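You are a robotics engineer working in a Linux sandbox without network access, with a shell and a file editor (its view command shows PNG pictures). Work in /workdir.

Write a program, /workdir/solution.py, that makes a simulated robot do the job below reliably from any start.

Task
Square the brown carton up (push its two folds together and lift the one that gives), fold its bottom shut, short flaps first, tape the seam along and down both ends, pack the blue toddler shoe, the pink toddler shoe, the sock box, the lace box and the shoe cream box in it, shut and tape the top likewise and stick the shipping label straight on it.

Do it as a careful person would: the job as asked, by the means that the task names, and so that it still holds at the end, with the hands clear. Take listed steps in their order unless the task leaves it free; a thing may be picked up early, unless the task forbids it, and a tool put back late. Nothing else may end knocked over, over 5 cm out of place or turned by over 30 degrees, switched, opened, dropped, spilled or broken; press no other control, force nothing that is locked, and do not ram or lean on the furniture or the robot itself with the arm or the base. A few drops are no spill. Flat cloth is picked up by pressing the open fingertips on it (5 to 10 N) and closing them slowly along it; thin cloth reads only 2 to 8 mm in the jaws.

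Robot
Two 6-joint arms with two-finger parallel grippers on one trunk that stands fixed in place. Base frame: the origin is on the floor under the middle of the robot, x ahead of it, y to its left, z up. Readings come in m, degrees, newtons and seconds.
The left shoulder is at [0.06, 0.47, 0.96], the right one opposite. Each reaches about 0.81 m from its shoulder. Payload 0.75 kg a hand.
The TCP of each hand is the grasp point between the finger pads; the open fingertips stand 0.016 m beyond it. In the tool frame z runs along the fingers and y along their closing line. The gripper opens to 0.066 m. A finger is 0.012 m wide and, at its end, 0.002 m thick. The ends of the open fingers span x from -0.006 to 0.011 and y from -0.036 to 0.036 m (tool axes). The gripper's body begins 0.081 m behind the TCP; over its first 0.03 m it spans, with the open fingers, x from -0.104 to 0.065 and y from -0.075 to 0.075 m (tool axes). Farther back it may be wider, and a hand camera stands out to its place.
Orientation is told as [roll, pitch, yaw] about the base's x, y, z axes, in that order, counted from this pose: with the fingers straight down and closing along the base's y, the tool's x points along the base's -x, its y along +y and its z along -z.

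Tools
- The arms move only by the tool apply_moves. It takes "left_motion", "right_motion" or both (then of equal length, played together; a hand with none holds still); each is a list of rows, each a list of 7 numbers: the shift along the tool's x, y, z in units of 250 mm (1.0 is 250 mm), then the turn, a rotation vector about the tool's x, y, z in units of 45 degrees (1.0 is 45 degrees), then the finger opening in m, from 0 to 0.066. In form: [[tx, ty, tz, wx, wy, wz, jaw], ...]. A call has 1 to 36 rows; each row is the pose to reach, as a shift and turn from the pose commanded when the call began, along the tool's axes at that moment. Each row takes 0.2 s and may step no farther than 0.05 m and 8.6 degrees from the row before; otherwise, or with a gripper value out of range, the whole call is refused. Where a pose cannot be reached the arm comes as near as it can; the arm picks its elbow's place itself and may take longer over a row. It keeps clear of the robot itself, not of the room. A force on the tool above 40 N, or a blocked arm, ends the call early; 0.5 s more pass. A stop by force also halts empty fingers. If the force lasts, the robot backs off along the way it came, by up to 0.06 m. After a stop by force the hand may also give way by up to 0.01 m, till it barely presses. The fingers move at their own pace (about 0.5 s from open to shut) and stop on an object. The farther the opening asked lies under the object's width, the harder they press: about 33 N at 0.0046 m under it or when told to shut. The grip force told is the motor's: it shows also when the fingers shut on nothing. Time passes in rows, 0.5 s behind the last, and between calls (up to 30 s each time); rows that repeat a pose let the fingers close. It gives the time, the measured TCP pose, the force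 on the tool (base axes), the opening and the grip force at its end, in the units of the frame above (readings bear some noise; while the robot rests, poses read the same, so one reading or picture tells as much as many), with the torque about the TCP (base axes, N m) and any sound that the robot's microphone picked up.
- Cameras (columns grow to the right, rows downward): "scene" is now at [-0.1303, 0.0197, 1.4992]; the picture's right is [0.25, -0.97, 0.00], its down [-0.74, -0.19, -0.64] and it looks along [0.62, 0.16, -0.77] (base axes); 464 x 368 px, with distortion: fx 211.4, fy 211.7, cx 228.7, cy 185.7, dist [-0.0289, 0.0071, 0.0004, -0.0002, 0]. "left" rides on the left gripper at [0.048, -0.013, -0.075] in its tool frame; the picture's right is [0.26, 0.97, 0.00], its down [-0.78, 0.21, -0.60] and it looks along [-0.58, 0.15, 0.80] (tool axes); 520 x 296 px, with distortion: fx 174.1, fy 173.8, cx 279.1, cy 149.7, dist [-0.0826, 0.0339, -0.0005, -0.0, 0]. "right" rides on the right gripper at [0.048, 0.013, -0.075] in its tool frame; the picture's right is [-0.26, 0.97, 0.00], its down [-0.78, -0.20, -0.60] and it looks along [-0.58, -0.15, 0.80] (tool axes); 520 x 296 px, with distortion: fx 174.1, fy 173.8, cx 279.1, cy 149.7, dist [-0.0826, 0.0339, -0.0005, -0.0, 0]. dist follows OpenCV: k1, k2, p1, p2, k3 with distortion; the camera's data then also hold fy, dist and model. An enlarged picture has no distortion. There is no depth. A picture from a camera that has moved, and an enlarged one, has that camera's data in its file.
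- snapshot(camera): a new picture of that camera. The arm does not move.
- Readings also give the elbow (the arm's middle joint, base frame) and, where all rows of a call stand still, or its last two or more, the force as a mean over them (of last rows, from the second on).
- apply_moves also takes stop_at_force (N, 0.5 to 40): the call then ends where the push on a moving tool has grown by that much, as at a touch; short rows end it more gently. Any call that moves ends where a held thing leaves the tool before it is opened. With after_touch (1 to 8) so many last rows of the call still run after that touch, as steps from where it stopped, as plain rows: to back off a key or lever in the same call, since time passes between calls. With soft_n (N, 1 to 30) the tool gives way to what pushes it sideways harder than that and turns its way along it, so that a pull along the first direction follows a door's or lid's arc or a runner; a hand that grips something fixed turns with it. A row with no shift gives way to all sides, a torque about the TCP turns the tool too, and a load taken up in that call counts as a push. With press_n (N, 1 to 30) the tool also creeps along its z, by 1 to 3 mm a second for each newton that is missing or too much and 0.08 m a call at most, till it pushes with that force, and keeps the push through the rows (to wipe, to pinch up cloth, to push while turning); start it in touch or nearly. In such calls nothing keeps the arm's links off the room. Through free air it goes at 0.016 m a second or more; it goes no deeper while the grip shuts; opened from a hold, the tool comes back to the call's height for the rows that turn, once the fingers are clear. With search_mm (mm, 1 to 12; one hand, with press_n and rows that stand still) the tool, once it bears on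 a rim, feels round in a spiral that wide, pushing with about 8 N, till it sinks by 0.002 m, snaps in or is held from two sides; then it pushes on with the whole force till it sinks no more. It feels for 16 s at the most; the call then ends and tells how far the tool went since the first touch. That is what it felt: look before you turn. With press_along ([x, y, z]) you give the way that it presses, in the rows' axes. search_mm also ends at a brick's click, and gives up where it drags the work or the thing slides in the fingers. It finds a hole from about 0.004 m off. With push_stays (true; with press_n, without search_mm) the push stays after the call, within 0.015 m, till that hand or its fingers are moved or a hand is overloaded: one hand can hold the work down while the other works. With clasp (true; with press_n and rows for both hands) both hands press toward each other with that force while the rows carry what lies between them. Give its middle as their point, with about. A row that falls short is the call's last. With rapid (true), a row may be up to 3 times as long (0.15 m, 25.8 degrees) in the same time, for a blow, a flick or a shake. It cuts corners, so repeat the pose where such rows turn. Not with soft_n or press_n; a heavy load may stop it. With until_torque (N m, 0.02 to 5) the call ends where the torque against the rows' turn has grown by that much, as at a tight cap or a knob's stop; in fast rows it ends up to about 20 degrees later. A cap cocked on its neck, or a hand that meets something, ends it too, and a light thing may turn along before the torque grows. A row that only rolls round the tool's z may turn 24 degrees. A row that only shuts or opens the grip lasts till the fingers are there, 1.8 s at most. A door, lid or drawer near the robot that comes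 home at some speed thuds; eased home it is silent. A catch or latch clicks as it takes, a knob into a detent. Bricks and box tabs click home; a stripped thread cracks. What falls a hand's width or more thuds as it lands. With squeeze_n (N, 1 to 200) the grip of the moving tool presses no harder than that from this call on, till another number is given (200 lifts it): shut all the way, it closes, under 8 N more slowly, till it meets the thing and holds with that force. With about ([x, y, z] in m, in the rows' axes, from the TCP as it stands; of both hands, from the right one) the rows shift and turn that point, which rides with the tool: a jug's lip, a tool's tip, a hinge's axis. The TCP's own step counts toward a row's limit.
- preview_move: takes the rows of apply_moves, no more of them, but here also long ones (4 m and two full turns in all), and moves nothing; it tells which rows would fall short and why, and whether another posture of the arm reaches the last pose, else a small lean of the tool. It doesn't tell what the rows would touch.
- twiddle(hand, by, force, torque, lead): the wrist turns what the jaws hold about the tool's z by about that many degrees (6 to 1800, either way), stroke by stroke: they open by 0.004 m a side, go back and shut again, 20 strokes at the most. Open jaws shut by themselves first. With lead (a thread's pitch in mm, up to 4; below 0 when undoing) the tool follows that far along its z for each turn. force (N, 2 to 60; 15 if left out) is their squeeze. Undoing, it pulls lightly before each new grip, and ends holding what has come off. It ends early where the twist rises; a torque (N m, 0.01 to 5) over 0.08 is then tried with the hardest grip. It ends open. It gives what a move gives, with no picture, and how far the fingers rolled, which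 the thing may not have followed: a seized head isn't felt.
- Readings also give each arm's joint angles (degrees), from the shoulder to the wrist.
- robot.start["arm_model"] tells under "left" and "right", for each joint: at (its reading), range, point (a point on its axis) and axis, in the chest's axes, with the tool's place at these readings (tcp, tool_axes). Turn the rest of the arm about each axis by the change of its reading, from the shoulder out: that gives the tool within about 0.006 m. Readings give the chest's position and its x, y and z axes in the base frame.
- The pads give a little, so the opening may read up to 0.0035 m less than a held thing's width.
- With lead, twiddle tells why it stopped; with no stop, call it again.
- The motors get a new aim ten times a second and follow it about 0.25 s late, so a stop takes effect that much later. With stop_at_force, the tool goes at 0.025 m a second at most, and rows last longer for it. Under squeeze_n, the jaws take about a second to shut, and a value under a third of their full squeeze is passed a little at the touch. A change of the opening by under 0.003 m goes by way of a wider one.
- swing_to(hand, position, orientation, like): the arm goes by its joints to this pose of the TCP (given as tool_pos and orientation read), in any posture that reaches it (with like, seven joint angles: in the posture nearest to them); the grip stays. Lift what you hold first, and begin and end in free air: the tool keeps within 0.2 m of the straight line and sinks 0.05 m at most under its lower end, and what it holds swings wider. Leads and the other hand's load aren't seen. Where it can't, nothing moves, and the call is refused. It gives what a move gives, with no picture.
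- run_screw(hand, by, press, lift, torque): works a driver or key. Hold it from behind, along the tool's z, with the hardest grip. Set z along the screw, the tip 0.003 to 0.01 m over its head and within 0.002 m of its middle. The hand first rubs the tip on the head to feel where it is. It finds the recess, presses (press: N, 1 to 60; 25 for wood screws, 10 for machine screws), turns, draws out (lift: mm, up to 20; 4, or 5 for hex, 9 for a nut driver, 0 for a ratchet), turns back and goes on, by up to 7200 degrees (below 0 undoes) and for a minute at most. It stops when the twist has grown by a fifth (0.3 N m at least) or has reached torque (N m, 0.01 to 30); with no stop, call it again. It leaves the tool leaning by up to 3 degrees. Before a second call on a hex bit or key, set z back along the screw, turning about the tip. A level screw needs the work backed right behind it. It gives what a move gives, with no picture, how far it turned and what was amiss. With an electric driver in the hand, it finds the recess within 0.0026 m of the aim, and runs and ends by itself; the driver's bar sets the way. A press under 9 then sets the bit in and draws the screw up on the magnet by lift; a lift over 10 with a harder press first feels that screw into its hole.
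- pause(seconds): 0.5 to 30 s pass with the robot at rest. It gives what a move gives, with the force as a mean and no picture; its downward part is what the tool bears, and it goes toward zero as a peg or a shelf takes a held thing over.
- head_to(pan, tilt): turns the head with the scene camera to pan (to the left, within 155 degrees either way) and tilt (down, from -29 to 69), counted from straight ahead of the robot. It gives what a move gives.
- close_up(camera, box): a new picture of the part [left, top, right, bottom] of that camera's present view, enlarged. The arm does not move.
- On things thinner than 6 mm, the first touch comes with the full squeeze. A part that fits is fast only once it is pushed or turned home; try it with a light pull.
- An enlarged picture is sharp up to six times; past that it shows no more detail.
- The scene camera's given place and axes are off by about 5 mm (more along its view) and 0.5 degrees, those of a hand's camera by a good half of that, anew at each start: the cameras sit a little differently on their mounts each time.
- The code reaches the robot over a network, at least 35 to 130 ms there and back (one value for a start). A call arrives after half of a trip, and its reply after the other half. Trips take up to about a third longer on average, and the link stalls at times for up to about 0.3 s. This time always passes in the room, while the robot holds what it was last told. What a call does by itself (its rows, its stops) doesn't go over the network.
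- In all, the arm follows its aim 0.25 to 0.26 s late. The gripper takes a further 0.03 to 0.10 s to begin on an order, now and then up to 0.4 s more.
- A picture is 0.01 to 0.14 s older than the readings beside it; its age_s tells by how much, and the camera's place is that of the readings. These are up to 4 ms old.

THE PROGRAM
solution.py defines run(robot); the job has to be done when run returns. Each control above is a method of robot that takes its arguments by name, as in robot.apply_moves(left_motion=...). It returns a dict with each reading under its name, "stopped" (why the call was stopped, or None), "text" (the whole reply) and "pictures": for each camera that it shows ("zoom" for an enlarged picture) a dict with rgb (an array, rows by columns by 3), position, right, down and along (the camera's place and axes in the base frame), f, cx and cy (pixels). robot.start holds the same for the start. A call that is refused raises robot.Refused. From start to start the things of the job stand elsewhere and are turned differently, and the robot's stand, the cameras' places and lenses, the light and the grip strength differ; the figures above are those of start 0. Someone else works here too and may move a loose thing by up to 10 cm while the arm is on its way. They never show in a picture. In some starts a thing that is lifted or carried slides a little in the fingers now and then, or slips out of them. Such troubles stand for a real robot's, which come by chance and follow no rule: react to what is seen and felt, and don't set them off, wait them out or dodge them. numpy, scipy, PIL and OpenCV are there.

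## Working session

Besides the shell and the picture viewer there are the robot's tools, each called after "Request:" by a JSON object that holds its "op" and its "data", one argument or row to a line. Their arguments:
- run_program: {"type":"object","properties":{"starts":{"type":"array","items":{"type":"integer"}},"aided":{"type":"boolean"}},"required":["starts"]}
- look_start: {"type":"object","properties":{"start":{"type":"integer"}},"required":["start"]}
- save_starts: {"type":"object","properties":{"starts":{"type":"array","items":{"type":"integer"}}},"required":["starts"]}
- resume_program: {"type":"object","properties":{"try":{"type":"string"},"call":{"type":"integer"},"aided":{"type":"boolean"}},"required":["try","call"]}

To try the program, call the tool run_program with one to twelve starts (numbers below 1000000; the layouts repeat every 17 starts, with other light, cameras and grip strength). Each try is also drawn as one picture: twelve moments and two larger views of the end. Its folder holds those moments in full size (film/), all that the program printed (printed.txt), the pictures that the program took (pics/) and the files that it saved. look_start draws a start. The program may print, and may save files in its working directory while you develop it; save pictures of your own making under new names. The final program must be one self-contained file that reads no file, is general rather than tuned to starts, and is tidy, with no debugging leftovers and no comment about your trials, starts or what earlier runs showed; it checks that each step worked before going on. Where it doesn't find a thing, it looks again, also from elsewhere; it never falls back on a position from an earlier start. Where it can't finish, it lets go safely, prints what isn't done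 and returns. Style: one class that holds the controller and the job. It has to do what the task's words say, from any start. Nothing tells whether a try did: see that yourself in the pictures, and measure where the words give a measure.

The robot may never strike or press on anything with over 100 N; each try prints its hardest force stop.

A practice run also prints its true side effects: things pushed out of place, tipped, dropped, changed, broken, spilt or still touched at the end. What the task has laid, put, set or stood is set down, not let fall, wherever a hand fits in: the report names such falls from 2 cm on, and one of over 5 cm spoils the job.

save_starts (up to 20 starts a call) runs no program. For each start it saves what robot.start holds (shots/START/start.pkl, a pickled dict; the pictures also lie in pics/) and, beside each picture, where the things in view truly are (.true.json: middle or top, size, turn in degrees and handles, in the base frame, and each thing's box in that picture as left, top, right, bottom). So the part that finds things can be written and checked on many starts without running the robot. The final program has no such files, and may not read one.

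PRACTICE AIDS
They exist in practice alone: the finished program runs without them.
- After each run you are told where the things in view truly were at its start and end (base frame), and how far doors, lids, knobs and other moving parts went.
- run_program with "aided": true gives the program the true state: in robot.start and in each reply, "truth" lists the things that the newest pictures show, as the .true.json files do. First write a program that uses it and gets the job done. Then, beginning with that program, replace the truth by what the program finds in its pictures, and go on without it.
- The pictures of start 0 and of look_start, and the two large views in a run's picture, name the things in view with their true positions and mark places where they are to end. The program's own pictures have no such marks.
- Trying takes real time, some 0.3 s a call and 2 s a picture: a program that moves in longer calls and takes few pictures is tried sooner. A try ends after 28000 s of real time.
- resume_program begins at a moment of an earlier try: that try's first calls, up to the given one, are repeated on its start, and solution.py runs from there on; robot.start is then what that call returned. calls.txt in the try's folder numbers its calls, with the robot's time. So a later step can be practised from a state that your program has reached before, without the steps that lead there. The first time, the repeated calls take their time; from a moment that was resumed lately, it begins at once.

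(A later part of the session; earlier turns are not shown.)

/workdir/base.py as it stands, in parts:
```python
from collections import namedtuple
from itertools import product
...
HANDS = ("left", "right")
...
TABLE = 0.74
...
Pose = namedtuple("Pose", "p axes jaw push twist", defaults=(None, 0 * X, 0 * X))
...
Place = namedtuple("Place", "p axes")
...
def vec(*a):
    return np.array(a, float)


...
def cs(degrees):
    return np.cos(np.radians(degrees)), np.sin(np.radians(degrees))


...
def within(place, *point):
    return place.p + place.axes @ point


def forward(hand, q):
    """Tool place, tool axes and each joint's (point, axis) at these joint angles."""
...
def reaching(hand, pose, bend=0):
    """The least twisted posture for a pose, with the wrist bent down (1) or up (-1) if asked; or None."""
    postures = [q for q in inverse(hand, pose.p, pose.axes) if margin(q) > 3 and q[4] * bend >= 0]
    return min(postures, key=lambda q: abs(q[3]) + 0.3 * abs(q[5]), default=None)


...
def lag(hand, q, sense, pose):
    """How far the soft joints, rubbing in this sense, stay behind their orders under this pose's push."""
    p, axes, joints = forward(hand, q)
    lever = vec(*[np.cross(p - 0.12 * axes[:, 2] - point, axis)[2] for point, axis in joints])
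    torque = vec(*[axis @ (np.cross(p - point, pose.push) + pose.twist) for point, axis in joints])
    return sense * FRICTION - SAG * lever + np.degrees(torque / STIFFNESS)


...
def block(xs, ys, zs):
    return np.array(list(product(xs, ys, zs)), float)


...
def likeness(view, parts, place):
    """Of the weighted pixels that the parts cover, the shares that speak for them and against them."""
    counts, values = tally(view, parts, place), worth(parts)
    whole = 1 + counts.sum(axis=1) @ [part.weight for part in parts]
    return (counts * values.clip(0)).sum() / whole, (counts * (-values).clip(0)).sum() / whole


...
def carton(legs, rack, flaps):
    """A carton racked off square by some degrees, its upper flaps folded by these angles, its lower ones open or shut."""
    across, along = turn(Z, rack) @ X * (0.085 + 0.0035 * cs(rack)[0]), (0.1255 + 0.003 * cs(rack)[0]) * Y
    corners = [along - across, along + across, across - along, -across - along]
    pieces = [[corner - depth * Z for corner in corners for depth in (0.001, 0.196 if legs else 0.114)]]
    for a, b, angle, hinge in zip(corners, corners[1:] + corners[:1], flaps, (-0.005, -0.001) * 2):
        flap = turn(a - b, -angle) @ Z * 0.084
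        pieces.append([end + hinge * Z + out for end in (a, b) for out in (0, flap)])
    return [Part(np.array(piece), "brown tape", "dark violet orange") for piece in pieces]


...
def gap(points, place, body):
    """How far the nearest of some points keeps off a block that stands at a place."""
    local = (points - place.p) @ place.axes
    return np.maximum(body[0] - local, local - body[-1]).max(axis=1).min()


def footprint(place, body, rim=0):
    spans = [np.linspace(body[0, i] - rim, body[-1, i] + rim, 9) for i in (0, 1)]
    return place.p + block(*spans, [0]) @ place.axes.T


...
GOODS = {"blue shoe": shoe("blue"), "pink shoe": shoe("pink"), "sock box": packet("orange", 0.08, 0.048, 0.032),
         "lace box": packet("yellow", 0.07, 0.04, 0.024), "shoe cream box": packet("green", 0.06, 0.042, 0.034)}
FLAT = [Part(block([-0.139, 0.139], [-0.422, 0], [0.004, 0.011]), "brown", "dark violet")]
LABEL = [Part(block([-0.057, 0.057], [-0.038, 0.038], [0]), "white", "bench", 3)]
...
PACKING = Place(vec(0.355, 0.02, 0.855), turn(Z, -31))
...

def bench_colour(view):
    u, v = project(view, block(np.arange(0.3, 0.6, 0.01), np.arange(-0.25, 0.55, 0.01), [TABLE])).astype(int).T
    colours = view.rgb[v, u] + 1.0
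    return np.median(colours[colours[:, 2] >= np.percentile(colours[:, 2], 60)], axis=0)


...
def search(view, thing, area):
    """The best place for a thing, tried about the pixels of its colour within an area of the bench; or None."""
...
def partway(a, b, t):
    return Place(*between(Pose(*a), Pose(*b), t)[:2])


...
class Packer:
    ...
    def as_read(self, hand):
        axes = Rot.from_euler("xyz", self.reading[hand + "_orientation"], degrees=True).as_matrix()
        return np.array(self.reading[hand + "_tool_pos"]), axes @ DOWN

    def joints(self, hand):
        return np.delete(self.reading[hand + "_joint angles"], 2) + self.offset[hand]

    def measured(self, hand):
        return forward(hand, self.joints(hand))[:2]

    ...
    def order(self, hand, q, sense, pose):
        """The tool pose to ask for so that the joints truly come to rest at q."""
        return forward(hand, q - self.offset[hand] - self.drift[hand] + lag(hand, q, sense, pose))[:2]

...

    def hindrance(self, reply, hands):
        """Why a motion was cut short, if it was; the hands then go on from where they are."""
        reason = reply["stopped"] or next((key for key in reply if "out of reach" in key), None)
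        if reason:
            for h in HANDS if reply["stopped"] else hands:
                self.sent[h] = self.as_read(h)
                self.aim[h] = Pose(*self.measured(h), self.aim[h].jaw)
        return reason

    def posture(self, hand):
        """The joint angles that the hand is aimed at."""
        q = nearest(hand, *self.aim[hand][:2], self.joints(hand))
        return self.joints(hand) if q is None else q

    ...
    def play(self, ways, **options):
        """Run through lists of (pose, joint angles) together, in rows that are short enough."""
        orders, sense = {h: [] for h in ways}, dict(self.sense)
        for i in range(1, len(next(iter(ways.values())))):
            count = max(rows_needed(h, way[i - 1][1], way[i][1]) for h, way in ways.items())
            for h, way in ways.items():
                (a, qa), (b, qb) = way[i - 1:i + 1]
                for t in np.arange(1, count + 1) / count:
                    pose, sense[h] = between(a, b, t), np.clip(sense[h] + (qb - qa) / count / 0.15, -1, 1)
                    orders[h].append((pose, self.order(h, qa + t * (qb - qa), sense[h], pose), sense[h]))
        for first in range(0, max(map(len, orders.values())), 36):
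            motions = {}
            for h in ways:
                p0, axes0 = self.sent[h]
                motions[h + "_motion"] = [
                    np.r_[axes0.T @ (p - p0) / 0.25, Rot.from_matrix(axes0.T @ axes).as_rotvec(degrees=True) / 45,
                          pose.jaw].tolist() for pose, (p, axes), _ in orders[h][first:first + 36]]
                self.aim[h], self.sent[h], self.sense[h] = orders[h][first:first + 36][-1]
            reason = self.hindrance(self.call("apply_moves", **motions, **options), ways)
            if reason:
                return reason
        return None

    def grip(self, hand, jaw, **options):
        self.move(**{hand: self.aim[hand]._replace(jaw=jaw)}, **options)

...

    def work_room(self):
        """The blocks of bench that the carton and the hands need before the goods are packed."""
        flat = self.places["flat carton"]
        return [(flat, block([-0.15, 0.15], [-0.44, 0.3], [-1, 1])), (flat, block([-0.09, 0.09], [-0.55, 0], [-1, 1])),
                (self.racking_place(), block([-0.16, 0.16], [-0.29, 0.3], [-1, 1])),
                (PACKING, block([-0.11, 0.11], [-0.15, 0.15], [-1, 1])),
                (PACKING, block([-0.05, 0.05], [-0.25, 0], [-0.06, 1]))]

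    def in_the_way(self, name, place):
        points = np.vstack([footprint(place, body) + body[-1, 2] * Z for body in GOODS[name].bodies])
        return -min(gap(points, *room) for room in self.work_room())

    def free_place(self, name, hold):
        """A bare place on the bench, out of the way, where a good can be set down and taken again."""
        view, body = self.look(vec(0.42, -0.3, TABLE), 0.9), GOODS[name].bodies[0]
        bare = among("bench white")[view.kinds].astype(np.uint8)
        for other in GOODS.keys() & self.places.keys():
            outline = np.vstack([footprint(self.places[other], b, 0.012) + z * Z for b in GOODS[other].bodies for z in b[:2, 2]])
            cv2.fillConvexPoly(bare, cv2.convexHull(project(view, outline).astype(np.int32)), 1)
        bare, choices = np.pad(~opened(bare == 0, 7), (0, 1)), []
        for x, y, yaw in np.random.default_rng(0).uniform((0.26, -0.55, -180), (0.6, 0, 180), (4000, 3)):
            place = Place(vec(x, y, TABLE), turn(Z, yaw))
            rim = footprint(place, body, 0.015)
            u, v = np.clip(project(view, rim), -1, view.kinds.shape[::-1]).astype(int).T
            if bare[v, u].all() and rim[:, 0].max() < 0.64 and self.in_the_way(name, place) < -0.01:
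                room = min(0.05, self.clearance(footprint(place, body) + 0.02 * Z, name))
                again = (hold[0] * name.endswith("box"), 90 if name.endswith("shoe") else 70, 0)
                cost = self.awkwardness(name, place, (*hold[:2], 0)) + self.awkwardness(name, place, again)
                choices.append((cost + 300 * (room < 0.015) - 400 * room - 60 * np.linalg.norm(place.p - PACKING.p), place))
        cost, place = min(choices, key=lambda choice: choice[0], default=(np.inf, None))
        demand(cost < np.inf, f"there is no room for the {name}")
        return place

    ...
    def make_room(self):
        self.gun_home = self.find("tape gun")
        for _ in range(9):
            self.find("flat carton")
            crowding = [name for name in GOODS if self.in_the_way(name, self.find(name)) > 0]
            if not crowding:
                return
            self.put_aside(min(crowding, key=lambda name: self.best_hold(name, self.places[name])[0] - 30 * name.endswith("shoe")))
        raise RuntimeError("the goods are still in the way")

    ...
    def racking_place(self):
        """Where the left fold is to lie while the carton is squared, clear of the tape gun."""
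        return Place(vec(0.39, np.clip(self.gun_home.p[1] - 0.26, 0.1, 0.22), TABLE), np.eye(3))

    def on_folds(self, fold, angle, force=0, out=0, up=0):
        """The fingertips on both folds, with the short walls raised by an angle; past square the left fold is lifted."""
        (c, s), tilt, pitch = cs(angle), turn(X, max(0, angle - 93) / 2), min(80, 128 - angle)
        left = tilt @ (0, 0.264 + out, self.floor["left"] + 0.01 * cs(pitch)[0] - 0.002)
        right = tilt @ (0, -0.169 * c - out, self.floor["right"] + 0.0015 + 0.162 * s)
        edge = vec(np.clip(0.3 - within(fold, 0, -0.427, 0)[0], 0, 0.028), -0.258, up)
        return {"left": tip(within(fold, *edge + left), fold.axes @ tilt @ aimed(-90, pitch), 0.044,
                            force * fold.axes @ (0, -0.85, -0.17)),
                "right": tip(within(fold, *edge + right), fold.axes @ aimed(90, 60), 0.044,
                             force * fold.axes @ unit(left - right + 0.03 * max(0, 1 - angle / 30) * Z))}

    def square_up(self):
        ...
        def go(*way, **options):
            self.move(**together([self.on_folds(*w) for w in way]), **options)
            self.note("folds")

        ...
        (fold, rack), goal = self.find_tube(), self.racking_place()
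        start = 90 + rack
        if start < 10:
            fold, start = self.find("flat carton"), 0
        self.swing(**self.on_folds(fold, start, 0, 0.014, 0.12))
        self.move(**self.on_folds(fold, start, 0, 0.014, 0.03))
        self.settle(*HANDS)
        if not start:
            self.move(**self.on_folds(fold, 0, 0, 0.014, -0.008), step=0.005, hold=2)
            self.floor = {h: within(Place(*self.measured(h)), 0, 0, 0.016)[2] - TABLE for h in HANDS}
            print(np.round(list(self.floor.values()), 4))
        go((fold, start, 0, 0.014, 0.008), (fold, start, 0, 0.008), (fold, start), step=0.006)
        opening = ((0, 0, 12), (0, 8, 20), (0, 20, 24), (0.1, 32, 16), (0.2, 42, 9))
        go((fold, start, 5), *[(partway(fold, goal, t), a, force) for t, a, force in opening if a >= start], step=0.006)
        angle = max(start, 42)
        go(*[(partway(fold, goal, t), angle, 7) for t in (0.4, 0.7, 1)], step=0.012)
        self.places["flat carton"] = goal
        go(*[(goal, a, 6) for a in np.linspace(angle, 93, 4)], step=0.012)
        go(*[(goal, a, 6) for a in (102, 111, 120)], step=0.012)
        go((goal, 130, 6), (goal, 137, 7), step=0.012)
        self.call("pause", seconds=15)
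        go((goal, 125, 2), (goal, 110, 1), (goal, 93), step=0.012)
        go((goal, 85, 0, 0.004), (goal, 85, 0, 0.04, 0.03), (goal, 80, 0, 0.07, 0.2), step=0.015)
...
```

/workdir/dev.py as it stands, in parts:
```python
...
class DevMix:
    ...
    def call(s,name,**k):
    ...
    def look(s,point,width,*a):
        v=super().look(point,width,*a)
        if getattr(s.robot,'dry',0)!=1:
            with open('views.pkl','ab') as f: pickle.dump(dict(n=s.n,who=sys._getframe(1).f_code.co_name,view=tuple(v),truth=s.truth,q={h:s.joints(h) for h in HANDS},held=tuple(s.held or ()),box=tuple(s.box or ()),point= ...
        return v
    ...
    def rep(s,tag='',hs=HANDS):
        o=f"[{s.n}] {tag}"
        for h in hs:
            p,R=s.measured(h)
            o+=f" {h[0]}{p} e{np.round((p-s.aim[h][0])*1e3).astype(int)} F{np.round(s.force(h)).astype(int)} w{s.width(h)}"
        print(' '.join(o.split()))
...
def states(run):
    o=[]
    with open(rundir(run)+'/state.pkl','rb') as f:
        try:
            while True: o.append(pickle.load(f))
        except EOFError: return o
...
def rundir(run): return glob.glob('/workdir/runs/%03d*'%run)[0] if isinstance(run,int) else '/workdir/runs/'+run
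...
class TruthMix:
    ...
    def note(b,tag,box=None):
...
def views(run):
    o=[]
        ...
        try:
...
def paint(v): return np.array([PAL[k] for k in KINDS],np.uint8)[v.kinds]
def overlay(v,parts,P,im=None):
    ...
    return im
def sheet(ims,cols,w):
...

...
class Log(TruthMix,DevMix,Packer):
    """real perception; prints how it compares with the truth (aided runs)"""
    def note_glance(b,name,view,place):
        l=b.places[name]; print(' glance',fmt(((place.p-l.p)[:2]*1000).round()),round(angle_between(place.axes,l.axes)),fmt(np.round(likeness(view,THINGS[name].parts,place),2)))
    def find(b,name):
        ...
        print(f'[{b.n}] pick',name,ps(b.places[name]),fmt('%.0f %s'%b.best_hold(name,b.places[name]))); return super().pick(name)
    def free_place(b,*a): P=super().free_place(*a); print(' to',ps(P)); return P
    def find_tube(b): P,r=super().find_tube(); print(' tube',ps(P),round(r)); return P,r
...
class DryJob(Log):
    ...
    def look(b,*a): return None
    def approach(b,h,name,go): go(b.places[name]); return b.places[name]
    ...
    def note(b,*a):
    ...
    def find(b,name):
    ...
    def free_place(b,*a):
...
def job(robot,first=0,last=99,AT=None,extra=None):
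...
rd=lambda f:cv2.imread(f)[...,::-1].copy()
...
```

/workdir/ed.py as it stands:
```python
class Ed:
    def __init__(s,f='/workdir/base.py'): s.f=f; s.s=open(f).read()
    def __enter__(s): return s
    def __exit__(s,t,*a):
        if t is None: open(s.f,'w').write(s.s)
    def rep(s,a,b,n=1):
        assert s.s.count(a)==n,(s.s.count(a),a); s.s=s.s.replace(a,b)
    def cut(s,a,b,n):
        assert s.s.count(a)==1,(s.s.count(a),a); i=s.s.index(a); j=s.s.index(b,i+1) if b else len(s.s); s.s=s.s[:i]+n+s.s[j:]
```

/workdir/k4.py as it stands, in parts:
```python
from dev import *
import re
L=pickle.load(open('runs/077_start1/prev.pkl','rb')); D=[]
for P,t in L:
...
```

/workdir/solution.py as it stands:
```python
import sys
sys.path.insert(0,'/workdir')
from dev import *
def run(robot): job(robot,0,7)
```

```bash
cd /workdir; export OMP_NUM_THREADS=1; ./lg 90 200 | grep -A2 "^\[0\.  " ; cat > /tmp/a.py <<'E'
import sys; sys.path.insert(0,'/workdir')
from dev import *
ims=[]
v=views('090_start8')[-1]; V=v['view']; P=Place(*v['box']); m=carton(True,0,(90,)*4); print(likeness(V,m,P)); ims+=[overlay(V,m,P),paint(V)]
ims+=[rd(sorted(glob.glob(rundir('090_start13')+'/film/*'))[-1])[90:250,190:390]]
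sheet(ims,3,520)
for t,s,r in states('090_start13')[-3:]: print([v for k,v in r.items() if 'wrist_force' in k or 'tool_pos' in k])
r=states('090_start1')[-1][2]; print([l for l in r['text'].split('\n') if 'reach' in l or 'command' in l])
for t,s,r in states('090_start1')[30::40]: print(s['drift'])
E
python /tmp/a.py
```

```text
[0.    0.005]
[246] folds box[420 40 804] 23 tilt90 rack2 l0 f0 b0 L e[4 2 1] F[-2 13 14] w44 R e[0 -4 -1] F[1 1 1] w44
STOP 247 stopped in row 11 (right hand): the arm was blocked (hand on something outside); the comma
(np.float64(0.756178883302461), np.float64(0.15170680074093676))
[[0.3217, 0.2487, 0.7566], [-6.7, 8.4, 28.0], [0.5133, -0.1752, 0.757], [-9.5, -5.5, 14.5]]
[[0.3315, 0.2401, 0.7569], [-7.4, 11.3, 14.4], [0.5081, -0.1695, 0.758], [0.9, 1.0, 1.3]]
[[0.3333, 0.2357, 0.757], [-2.1, -0.2, 7.5], [0.504, -0.1608, 0.7811], [-0.5, -0.6, 0.6]]
["right hand out of reach, approached as far as the arm can: row 6 (row 6: the arm would meet the robot's body; short by 0.004 m and 0.0 degrees)"]
{'left': array([ 0.543, -0.34 , -2.063, -1.466,  0.629,  0.527]), 'right': array([-0.932, -0.917,  0.183,  0.83 , -0.316, -0.71 ])}
{'left': array([ 0.801, -1.634, -0.549, -0.489, -0.463,  0.3  ]), 'right': array([ 0.675, -0.873, -1.244, -1.235, -0.167,  0.349])}
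{'left': array([ 0.801, -1.634, -0.549, -0.489, -0.463,  0.3  ]), 'right': array([ 0.311, -1.314, -1.068, -0.883, -0.086,  0.3  ])}
```

View /workdir/pics/a.png

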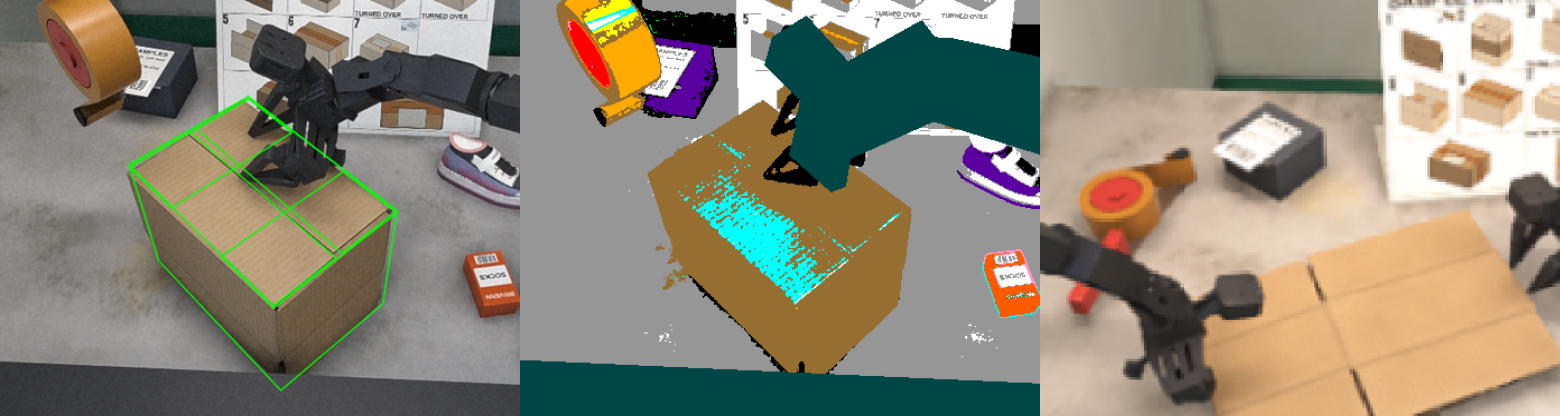

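```bash
cd /workdir; export OMP_NUM_THREADS=1
cat > /tmp/e.py <<'E'
import sys; sys.path.insert(0,'/workdir')
from ed import Ed
with Ed() as e:
    e.rep('from collections import','import re\nfrom collections import')
    e.rep('"brown tape", "dark violet orange")','"brown tape", "dark violet orange other yellow")')
    e.rep('"brown", "dark violet")]','"brown", "dark violet other yellow")]')
    e.cut('    def hindrance(self, reply, hands):','    def posture(','')
    e.cut('        for first in range(0, max(map(len, orders.values())), 36):','    def grip(self','''        return self.send(orders, **options)

    def send(self, orders, **options):
        """Give the arms their orders, passing over slight shortfalls; tell why the motion was cut short, if it was."""
        def row(hand, pose, order):
            p, axes = self.sent[hand]
            turned = Rot.from_matrix(axes.T @ order[1]).as_rotvec(degrees=True)
            return np.r_[axes.T @ (order[0] - p) / 0.25, turned / 45, pose.jaw].tolist()

        while any(orders.values()):
            reply = self.call("apply_moves", **{h + "_motion": [row(h, *o[:2]) for o in orders[h][:36]] for h in orders}, **options)
            if reply["stopped"]:
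                for h in HANDS:
                    self.aim[h], self.sent[h] = Pose(*self.measured(h), self.aim[h].jaw), self.as_read(h)
                return reply["stopped"]
            short = {key.split()[0]: text for key, text in reply.items() if "out of reach" in key}
            done = min((int(re.search(r"\\d+", text)[0]) for text in short.values()), default=36)
            for h in orders:
                (self.aim[h], self.sent[h], self.sense[h]), orders[h] = orders[h][:done][-1], orders[h][done:]
            for h in short:
                self.sent[h] = self.order(h, self.joints(h), self.sense[h], self.aim[h])
                self.aim[h] = Pose(*self.measured(h), *self.aim[h][2:])
            for h, text in short.items():
                step = row(h, *orders[h][0][:2]) if orders[h] else np.zeros(6)
                if not re.search(r"short by 0\\.00", text) or np.linalg.norm(step[:3]) > 0.19 or np.linalg.norm(step[3:6]) > 0.185:
                    return f"the {h} hand falls short in {text}"
        return None

''')
    e.cut('    def work_room(self):','    def in_the_way(','''    def work_room(self):
        """The blocks of bench that the carton and the hands need before the goods are packed."""
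        flats = [partway(self.places["flat carton"], self.opening_place(), t) for t in (0, 0.5, 1)]
        needs = block([-0.15, 0.15], [-0.44, 0.3], [-1, 1]), block([-0.09, 0.09], [-0.55, 0], [-1, 1])
        return [*product(flats, needs), (self.racking_place(), block([-0.16, 0.16], [-0.29, 0.3], [-1, 1])),
                (PACKING, block([-0.11, 0.11], [-0.15, 0.15], [-1, 1])),
                (PACKING, block([-0.05, 0.05], [-0.25, 0], [-0.06, 1]))]

''')
    e.cut('    def in_the_way(','    def free_place(','')
    e.rep('def bench_colour(view):','''def intrusion(name, place, rooms):
    """How far a good at a place reaches into any of some blocks at their places."""
    points = np.vstack([footprint(place, body) + body[-1, 2] * Z for body in GOODS[name].bodies])
    return -min(gap(points, *room) for room in rooms)


def bench_colour(view):''')
    e.rep('self.in_the_way(name, place) < -0.01','intrusion(name, place, rooms) < -0.012')
    e.rep('view, body = self.look(vec(0.42, -0.3, TABLE), 0.9), GOODS[name].bodies[0]','view, body, rooms = self.look(vec(0.42, -0.3, TABLE), 0.9), GOODS[name].bodies[0], self.work_room()')
    e.rep('self.in_the_way(name, self.find(name)) > 0]','intrusion(name, self.find(name), self.work_room()) > 0]')
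    e.rep('''    def on_folds(self''','''    def opening_place(self):
        """The nearest place of the flat carton at which the soft arms can push its folds together hard enough."""
        def give(hand, pose):
            q = reaching(hand, pose)
            return np.inf if q is None else np.linalg.norm(forward(hand, q + lag(hand, q, 0, pose))[0] - pose.p)

        fold = self.places["flat carton"]
        best = Place(vec(0.335, within(fold, 0, -0.1, 0)[1] + 0.1, TABLE), np.eye(3))
        places = (partway(fold, best, t) for t in np.linspace(0, 1, 21))
        return next((p for p in places if max(give(*hold) for hold in self.on_folds(p, 0, 30).items()) < 0.054), best)

    def on_folds(self''')
    e.cut('        opening = ((0, 0, 12)','        angle = max(start, 42)','''        go((fold, start, 5), step=0.006)
        if not start:
            lay, fold = fold, self.opening_place()
            go(*[(partway(lay, fold, t), 0, 9) for t in np.linspace(0, 1, 5)], step=0.01)
            self.places["flat carton"] = fold
        opening = ((0, 0, 14), (0, 5, 24), (0, 13, 30), (0, 22, 26), (0.1, 32, 16), (0.2, 42, 9))
        go((fold, start, 7), *[(partway(fold, goal, t), a, force) for t, a, force in opening if a >= start], step=0.006)
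''')
    e.rep('self.on_folds(fold, 0, 0, 0.014, -0.008)','self.on_folds(fold, 0, 0, 0.014, -0.006)')
    e.rep('0.01 * cs(pitch)[0] - 0.002)','0.01 * cs(pitch)[0])')
with Ed('/workdir/dev.py') as e:
    e.rep("    def note_glance(","    def note(b,tag,*a):\n        if tag not in b.quiet: super().note(tag,*a)\n    quiet=('shorts','astride','pinch','stood','out','right','left')\n    def note_glance(")
E
python /tmp/e.py; python dryall.py | cut -c1-220 | tr '\n' ' '
```

```text
0:  moves 5 1:  moves 4 2:  moves 2 3:  moves 2 4:  moves 2 5:  moves 3 6:  moves 2 7:  moves 3 8:  moves 2 9:  moves 1 10:  moves 1 11:  moves 2 12:  moves 3 13:  moves 3 14:  moves 1 15:  moves 2 16:  moves 2 
```

```bash
cd /workdir; cat > sj <<'E'
#!/bin/bash
# sj first last [run call]
AT=None; [ -n "$3" ] && AT="('$3',$4)"
printf "import sys\nsys.path.insert(0,'/workdir')\nfrom dev import *\ndef run(robot): job(robot,$1,$2,$AT)\n" > /workdir/solution.py; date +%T
E
chmod +x sj; ./sj 6 7 090_start8 319
```

```text
05:59:01
```

Request:
{"op": "resume_program", "data": {
  "try": "090_start8",
  "call": 319,
  "aided": true
}}

```text
start 8: the program ran to its end; ended at 825 s after 108 calls; force stops 0; side effects: none; picture: runs/091_start8/film.png
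truly, at the start (base frame, m): blue toddler shoe middle [0.275, -0.291, 0.781], turned 180.0 degrees; brown carton inside top [0.421, 0.277, 0.828], turned -100.0 degrees; pink toddler shoe middle [0.538, -0.223, 0.781], turned -116.0 degrees; sock box middle [0.354, -0.202, 0.756], turned 101.0 degrees; lace box middle [0.338, -0.096, 0.752], turned -157.0 degrees; shoe cream box middle [0.44, -0.072, 0.757], turned 133.0 degrees; shipping label middle [0.697, 0.328, 0.815], turned -101.0 degrees; brown carton right bottom flap middle [0.341, 0.077, 0.745], turned to -0.0 degrees (shut 90.0, open 0.0); brown carton back bottom flap middle [0.344, 0.118, 0.752], turned to 0.0 degrees (shut 90.0, open 0.0); brown carton back wall middle [0.441, 0.101, 0.752], turned to 178.0 degrees (shut 90.0, open 0.0); brown carton back top flap middle [0.539, 0.085, 0.752], turned to 0.0 degrees (shut 90.0, open 0.0); brown carton front bottom flap middle [0.372, 0.285, 0.742], turned to 0.0 degrees (shut 90.0, open 0.0); brown carton left bottom flap middle [0.383, 0.324, 0.749], turned to 0.0 degrees (shut 90.0, open 0.0); brown carton left wall middle [0.476, 0.308, 0.749], turned to 2.0 degrees (shut 90.0, open 0.0); carton leaflet middle [0.737, -0.011, 0.873], turned -90.0 degrees; brown carton front top flap middle [0.567, 0.252, 0.742], turned to 0.0 degrees (shut 90.0, open 0.0)
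truly, at the end (base frame, m): brown carton middle [0.427, -0.026, 0.797], turned -121.0 degrees; blue toddler shoe middle [0.275, -0.291, 0.781], turned 180.0 degrees; pink toddler shoe middle [0.538, -0.223, 0.781], turned -116.0 degrees; sock box middle [0.354, -0.202, 0.756], turned 101.0 degrees; lace box middle [0.596, -0.352, 0.752], turned 180.0 degrees; shoe cream box middle [0.448, -0.354, 0.757], turned -104.0 degrees; shipping label middle [0.697, 0.328, 0.815], turned -101.0 degrees
truly, parts that move: brown carton right bottom flap turns from 90 (shut) to 0 (open) degrees: -0 at the start, -5.7 to 113.4 on the way, 89.8 at the end; brown carton back bottom flap turns from 90 (shut) to 0 (open) degrees: 0 at the start, -0.1 to 90.3 on the way, 90 at the end; brown carton back wall turns from 90 (shut) to 0 (open) degrees: 178 at the start, 45 to 178 on the way, 88.7 at the end; brown carton back top flap turns from 90 (shut) to 0 (open) degrees: 0 at the start, -3.4 to 0.9 on the way, -0.4 at the end; brown carton front bottom flap turns from 90 (shut) to 0 (open) degrees: 0 at the start, 0 to 90.3 on the way, 90.1 at the end; brown carton left bottom flap turns from 90 (shut) to 0 (open) degrees: 0 at the start, -5.6 to 109.5 on the way, 89.8 at the end; brown carton left wall turns from 90 (shut) to 0 (open) degrees: 2 at the start, 2 to 135 on the way, 91.3 at the end; brown carton front top flap turns from 90 (shut) to 0 (open) degrees: 0 at the start, -0.2 to 4.5 on the way, 1.3 at the end
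END 427
```

```bash
cd /workdir; ./lg 91 200 | sed 's/roll box\[.*b[0-9]* L/L/'
```

```text
091_start8
== 6 tape @320
 glance [-4 -2] 1 [0.71 0.08]
 glance [-1 2] 3 [0.73 0.05]
[351] L e[-1 -4 0] F[-2 -1 -6] w22 roller[-67 201 29] lean11 side-0 inhand[155 30 115] M0.08 w21.8
held [150 30 119] true [155 30 115] 1
 box [354 93] -44 true [346 94] -43
[356] roll L e[-0 -2 3] F[0 0 -2] w22 roller[-70 226 64] lean-31 side0 inhand[152 30 116] M-0.10 w21.8
held [144 33 123] true [152 29 116] 3
[360] roll L e[0 -2 -5] F[6 -6 -2] w22 roller[-14 -159 -52] lean-8 side-3 inhand[158 28 111] M0.05 w21.8
(0.0 0.05 0.0)(1.5 0.35 0.0)(3.0 0.63 0.3)(4.5 0.76 0.6)(6.0 0.72 1.3)(7.5 0.76 1.7)(9.0 0.92 2.0)[369] pressed L e[7 14 -3] F[5 -9 -3] w24 roller[2 -141 -60] lean-3 side-2 inhand[154 3 120]
!! 370 heard rip, rip
[371] roll L e[8 16 -2] F[-4 -2 -8] w24 roller[-9 -142 -8] lean-2 side-4 inhand[161 -2 111] M-0.83 w24.1
[373] roll L e[5 13 4] F[-6 5 -7] w23 roller[-50 -153 12] lean-6 side-8 inhand[185 -12 79] M-0.11 w22.8
!! 374 heard rip
[375] roll L e[3 4 0] F[4 -5 3] w22 roller[-4 -83 13] lean-21 side-2 inhand[155 34 115] M0.46 w22.1
!! 377 heard rip, rip, rip
!! 378 heard rip
[379] L e[-2 -3 6] F[3 -2 5] w22 roller[-13 -0 13] lean20 side-4 inhand[159 32 113] M-0.17 w21.8
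!! 380 heard rip, rip, rip, rip
[382] roll L e[0 -1 -1] F[-4 -4 -2] w22 roller[-11 103 13] lean48 side-5 inhand[160 22 116] M-0.20 w22.4
!! 383 heard rip
[384] roll L e[1 -1 3] F[-5 -6 -5] w22 roller[-1 143 4] lean76 side-3 inhand[155 34 120] M0.48 w21.8
(-0.0 0.45 0.0)(-1.5 0.58 0.0)(-3.0 0.57 0.0)!! 389 heard rip
(-4.5 0.68 0.6)(-6.0 0.69 1.7)(-7.5 0.74 1.7)(-9.0 0.82 2.0)[393] pressed L e[7 -16 -2] F[4 8 -7] w24 roller[-31 144 -33] lean68 side-16 inhand[167 63 89] M0.82 w23.8
[395] roll L e[7 -19 3] F[-1 4 -2] w24 roller[-37 145 -71] lean67 side-18 inhand[168 66 84] M0.61 w23.8
!! 396 heard snap
[398] roll L e[2 -4 9] F[4 8 1] w24 roller[-30 167 -48] lean15 side-13 inhand[168 63 86] M0.59 w23.8
[400] L e[-0 1 0] F[5 2 -2] w22 roller[-71 214 22] lean7 side2 inhand[149 40 128] M0.20 w22.1
held [144 37 131] true [148 41 127] 4
[410] taped box[349 91 939] -43 tilt0 rack91 l90 f90 L e[0 2 2] F[-1 -1 -4] w54 R e[3 -3 -4] F[0 2 2] w0
== 7 turn it upright @410
 box [357 90] -44 true [349 91] -43
[421] rolled box[365 79 1037] -45 tilt1 rack91 l-0 r-0 L e[-0 1 2] F[-6 13 0] w0 R e[6 0 -4] F[4 -17 -3] w66
[423] down box[355 20 855] -31 tilt0 rack91 l-0 r-0 L e[-0 1 8] F[-9 15 10] w0 R e[9 -1 7] F[1 -31 20] w66
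 box [361 19] -32 true 
```

```bash
cd /workdir && ls && wc -l base.py dev.py && cat sj && cat lg && cat solution.py
```

```text
__pycache__
an1.py
an2.py
an3.py
an4.py
base.py
base_old.py
d.sh
dev.py
dryall.py
ed.py
exp25.py
exp26.py
exp29.py
exp32.py
exp33.py
exp34.py
exp38.py
exp49.py
exp51.py
exp52.py
exp54.py
exp55.py
exp57.py
exp58.py
exp65.py
exp72.py
k1.py
k2.py
k3.py
k4.py
lay.py
lg
lib.py
mont.py
pics
runs
shots
sj
smoke.py
solution.py
start0
t1.py
t2.py
t3.py
t4.py
t5.py
t6.py
t7.py
v1.py
v2.py
v3.py
zs.py
 1241 base.py
  293 dev.py
 1534 total
#!/bin/bash
# sj first last [run call]
AT=None; [ -n "$3" ] && AT="('$3',$4)"
printf "import sys\nsys.path.insert(0,'/workdir')\nfrom dev import *\ndef run(robot): job(robot,$1,$2,$AT)\n" > /workdir/solution.py; date +%T
#!/bin/bash
# lg RUN [lines]
for d in /workdir/runs/$(printf %03d $1)*; do echo $(basename $d); cut -c1-190 $d/log.txt | tail -${2:-60}; done
import sys
sys.path.insert(0,'/workdir')
from dev import *
def run(robot): job(robot,6,7,('090_start8',319))
```

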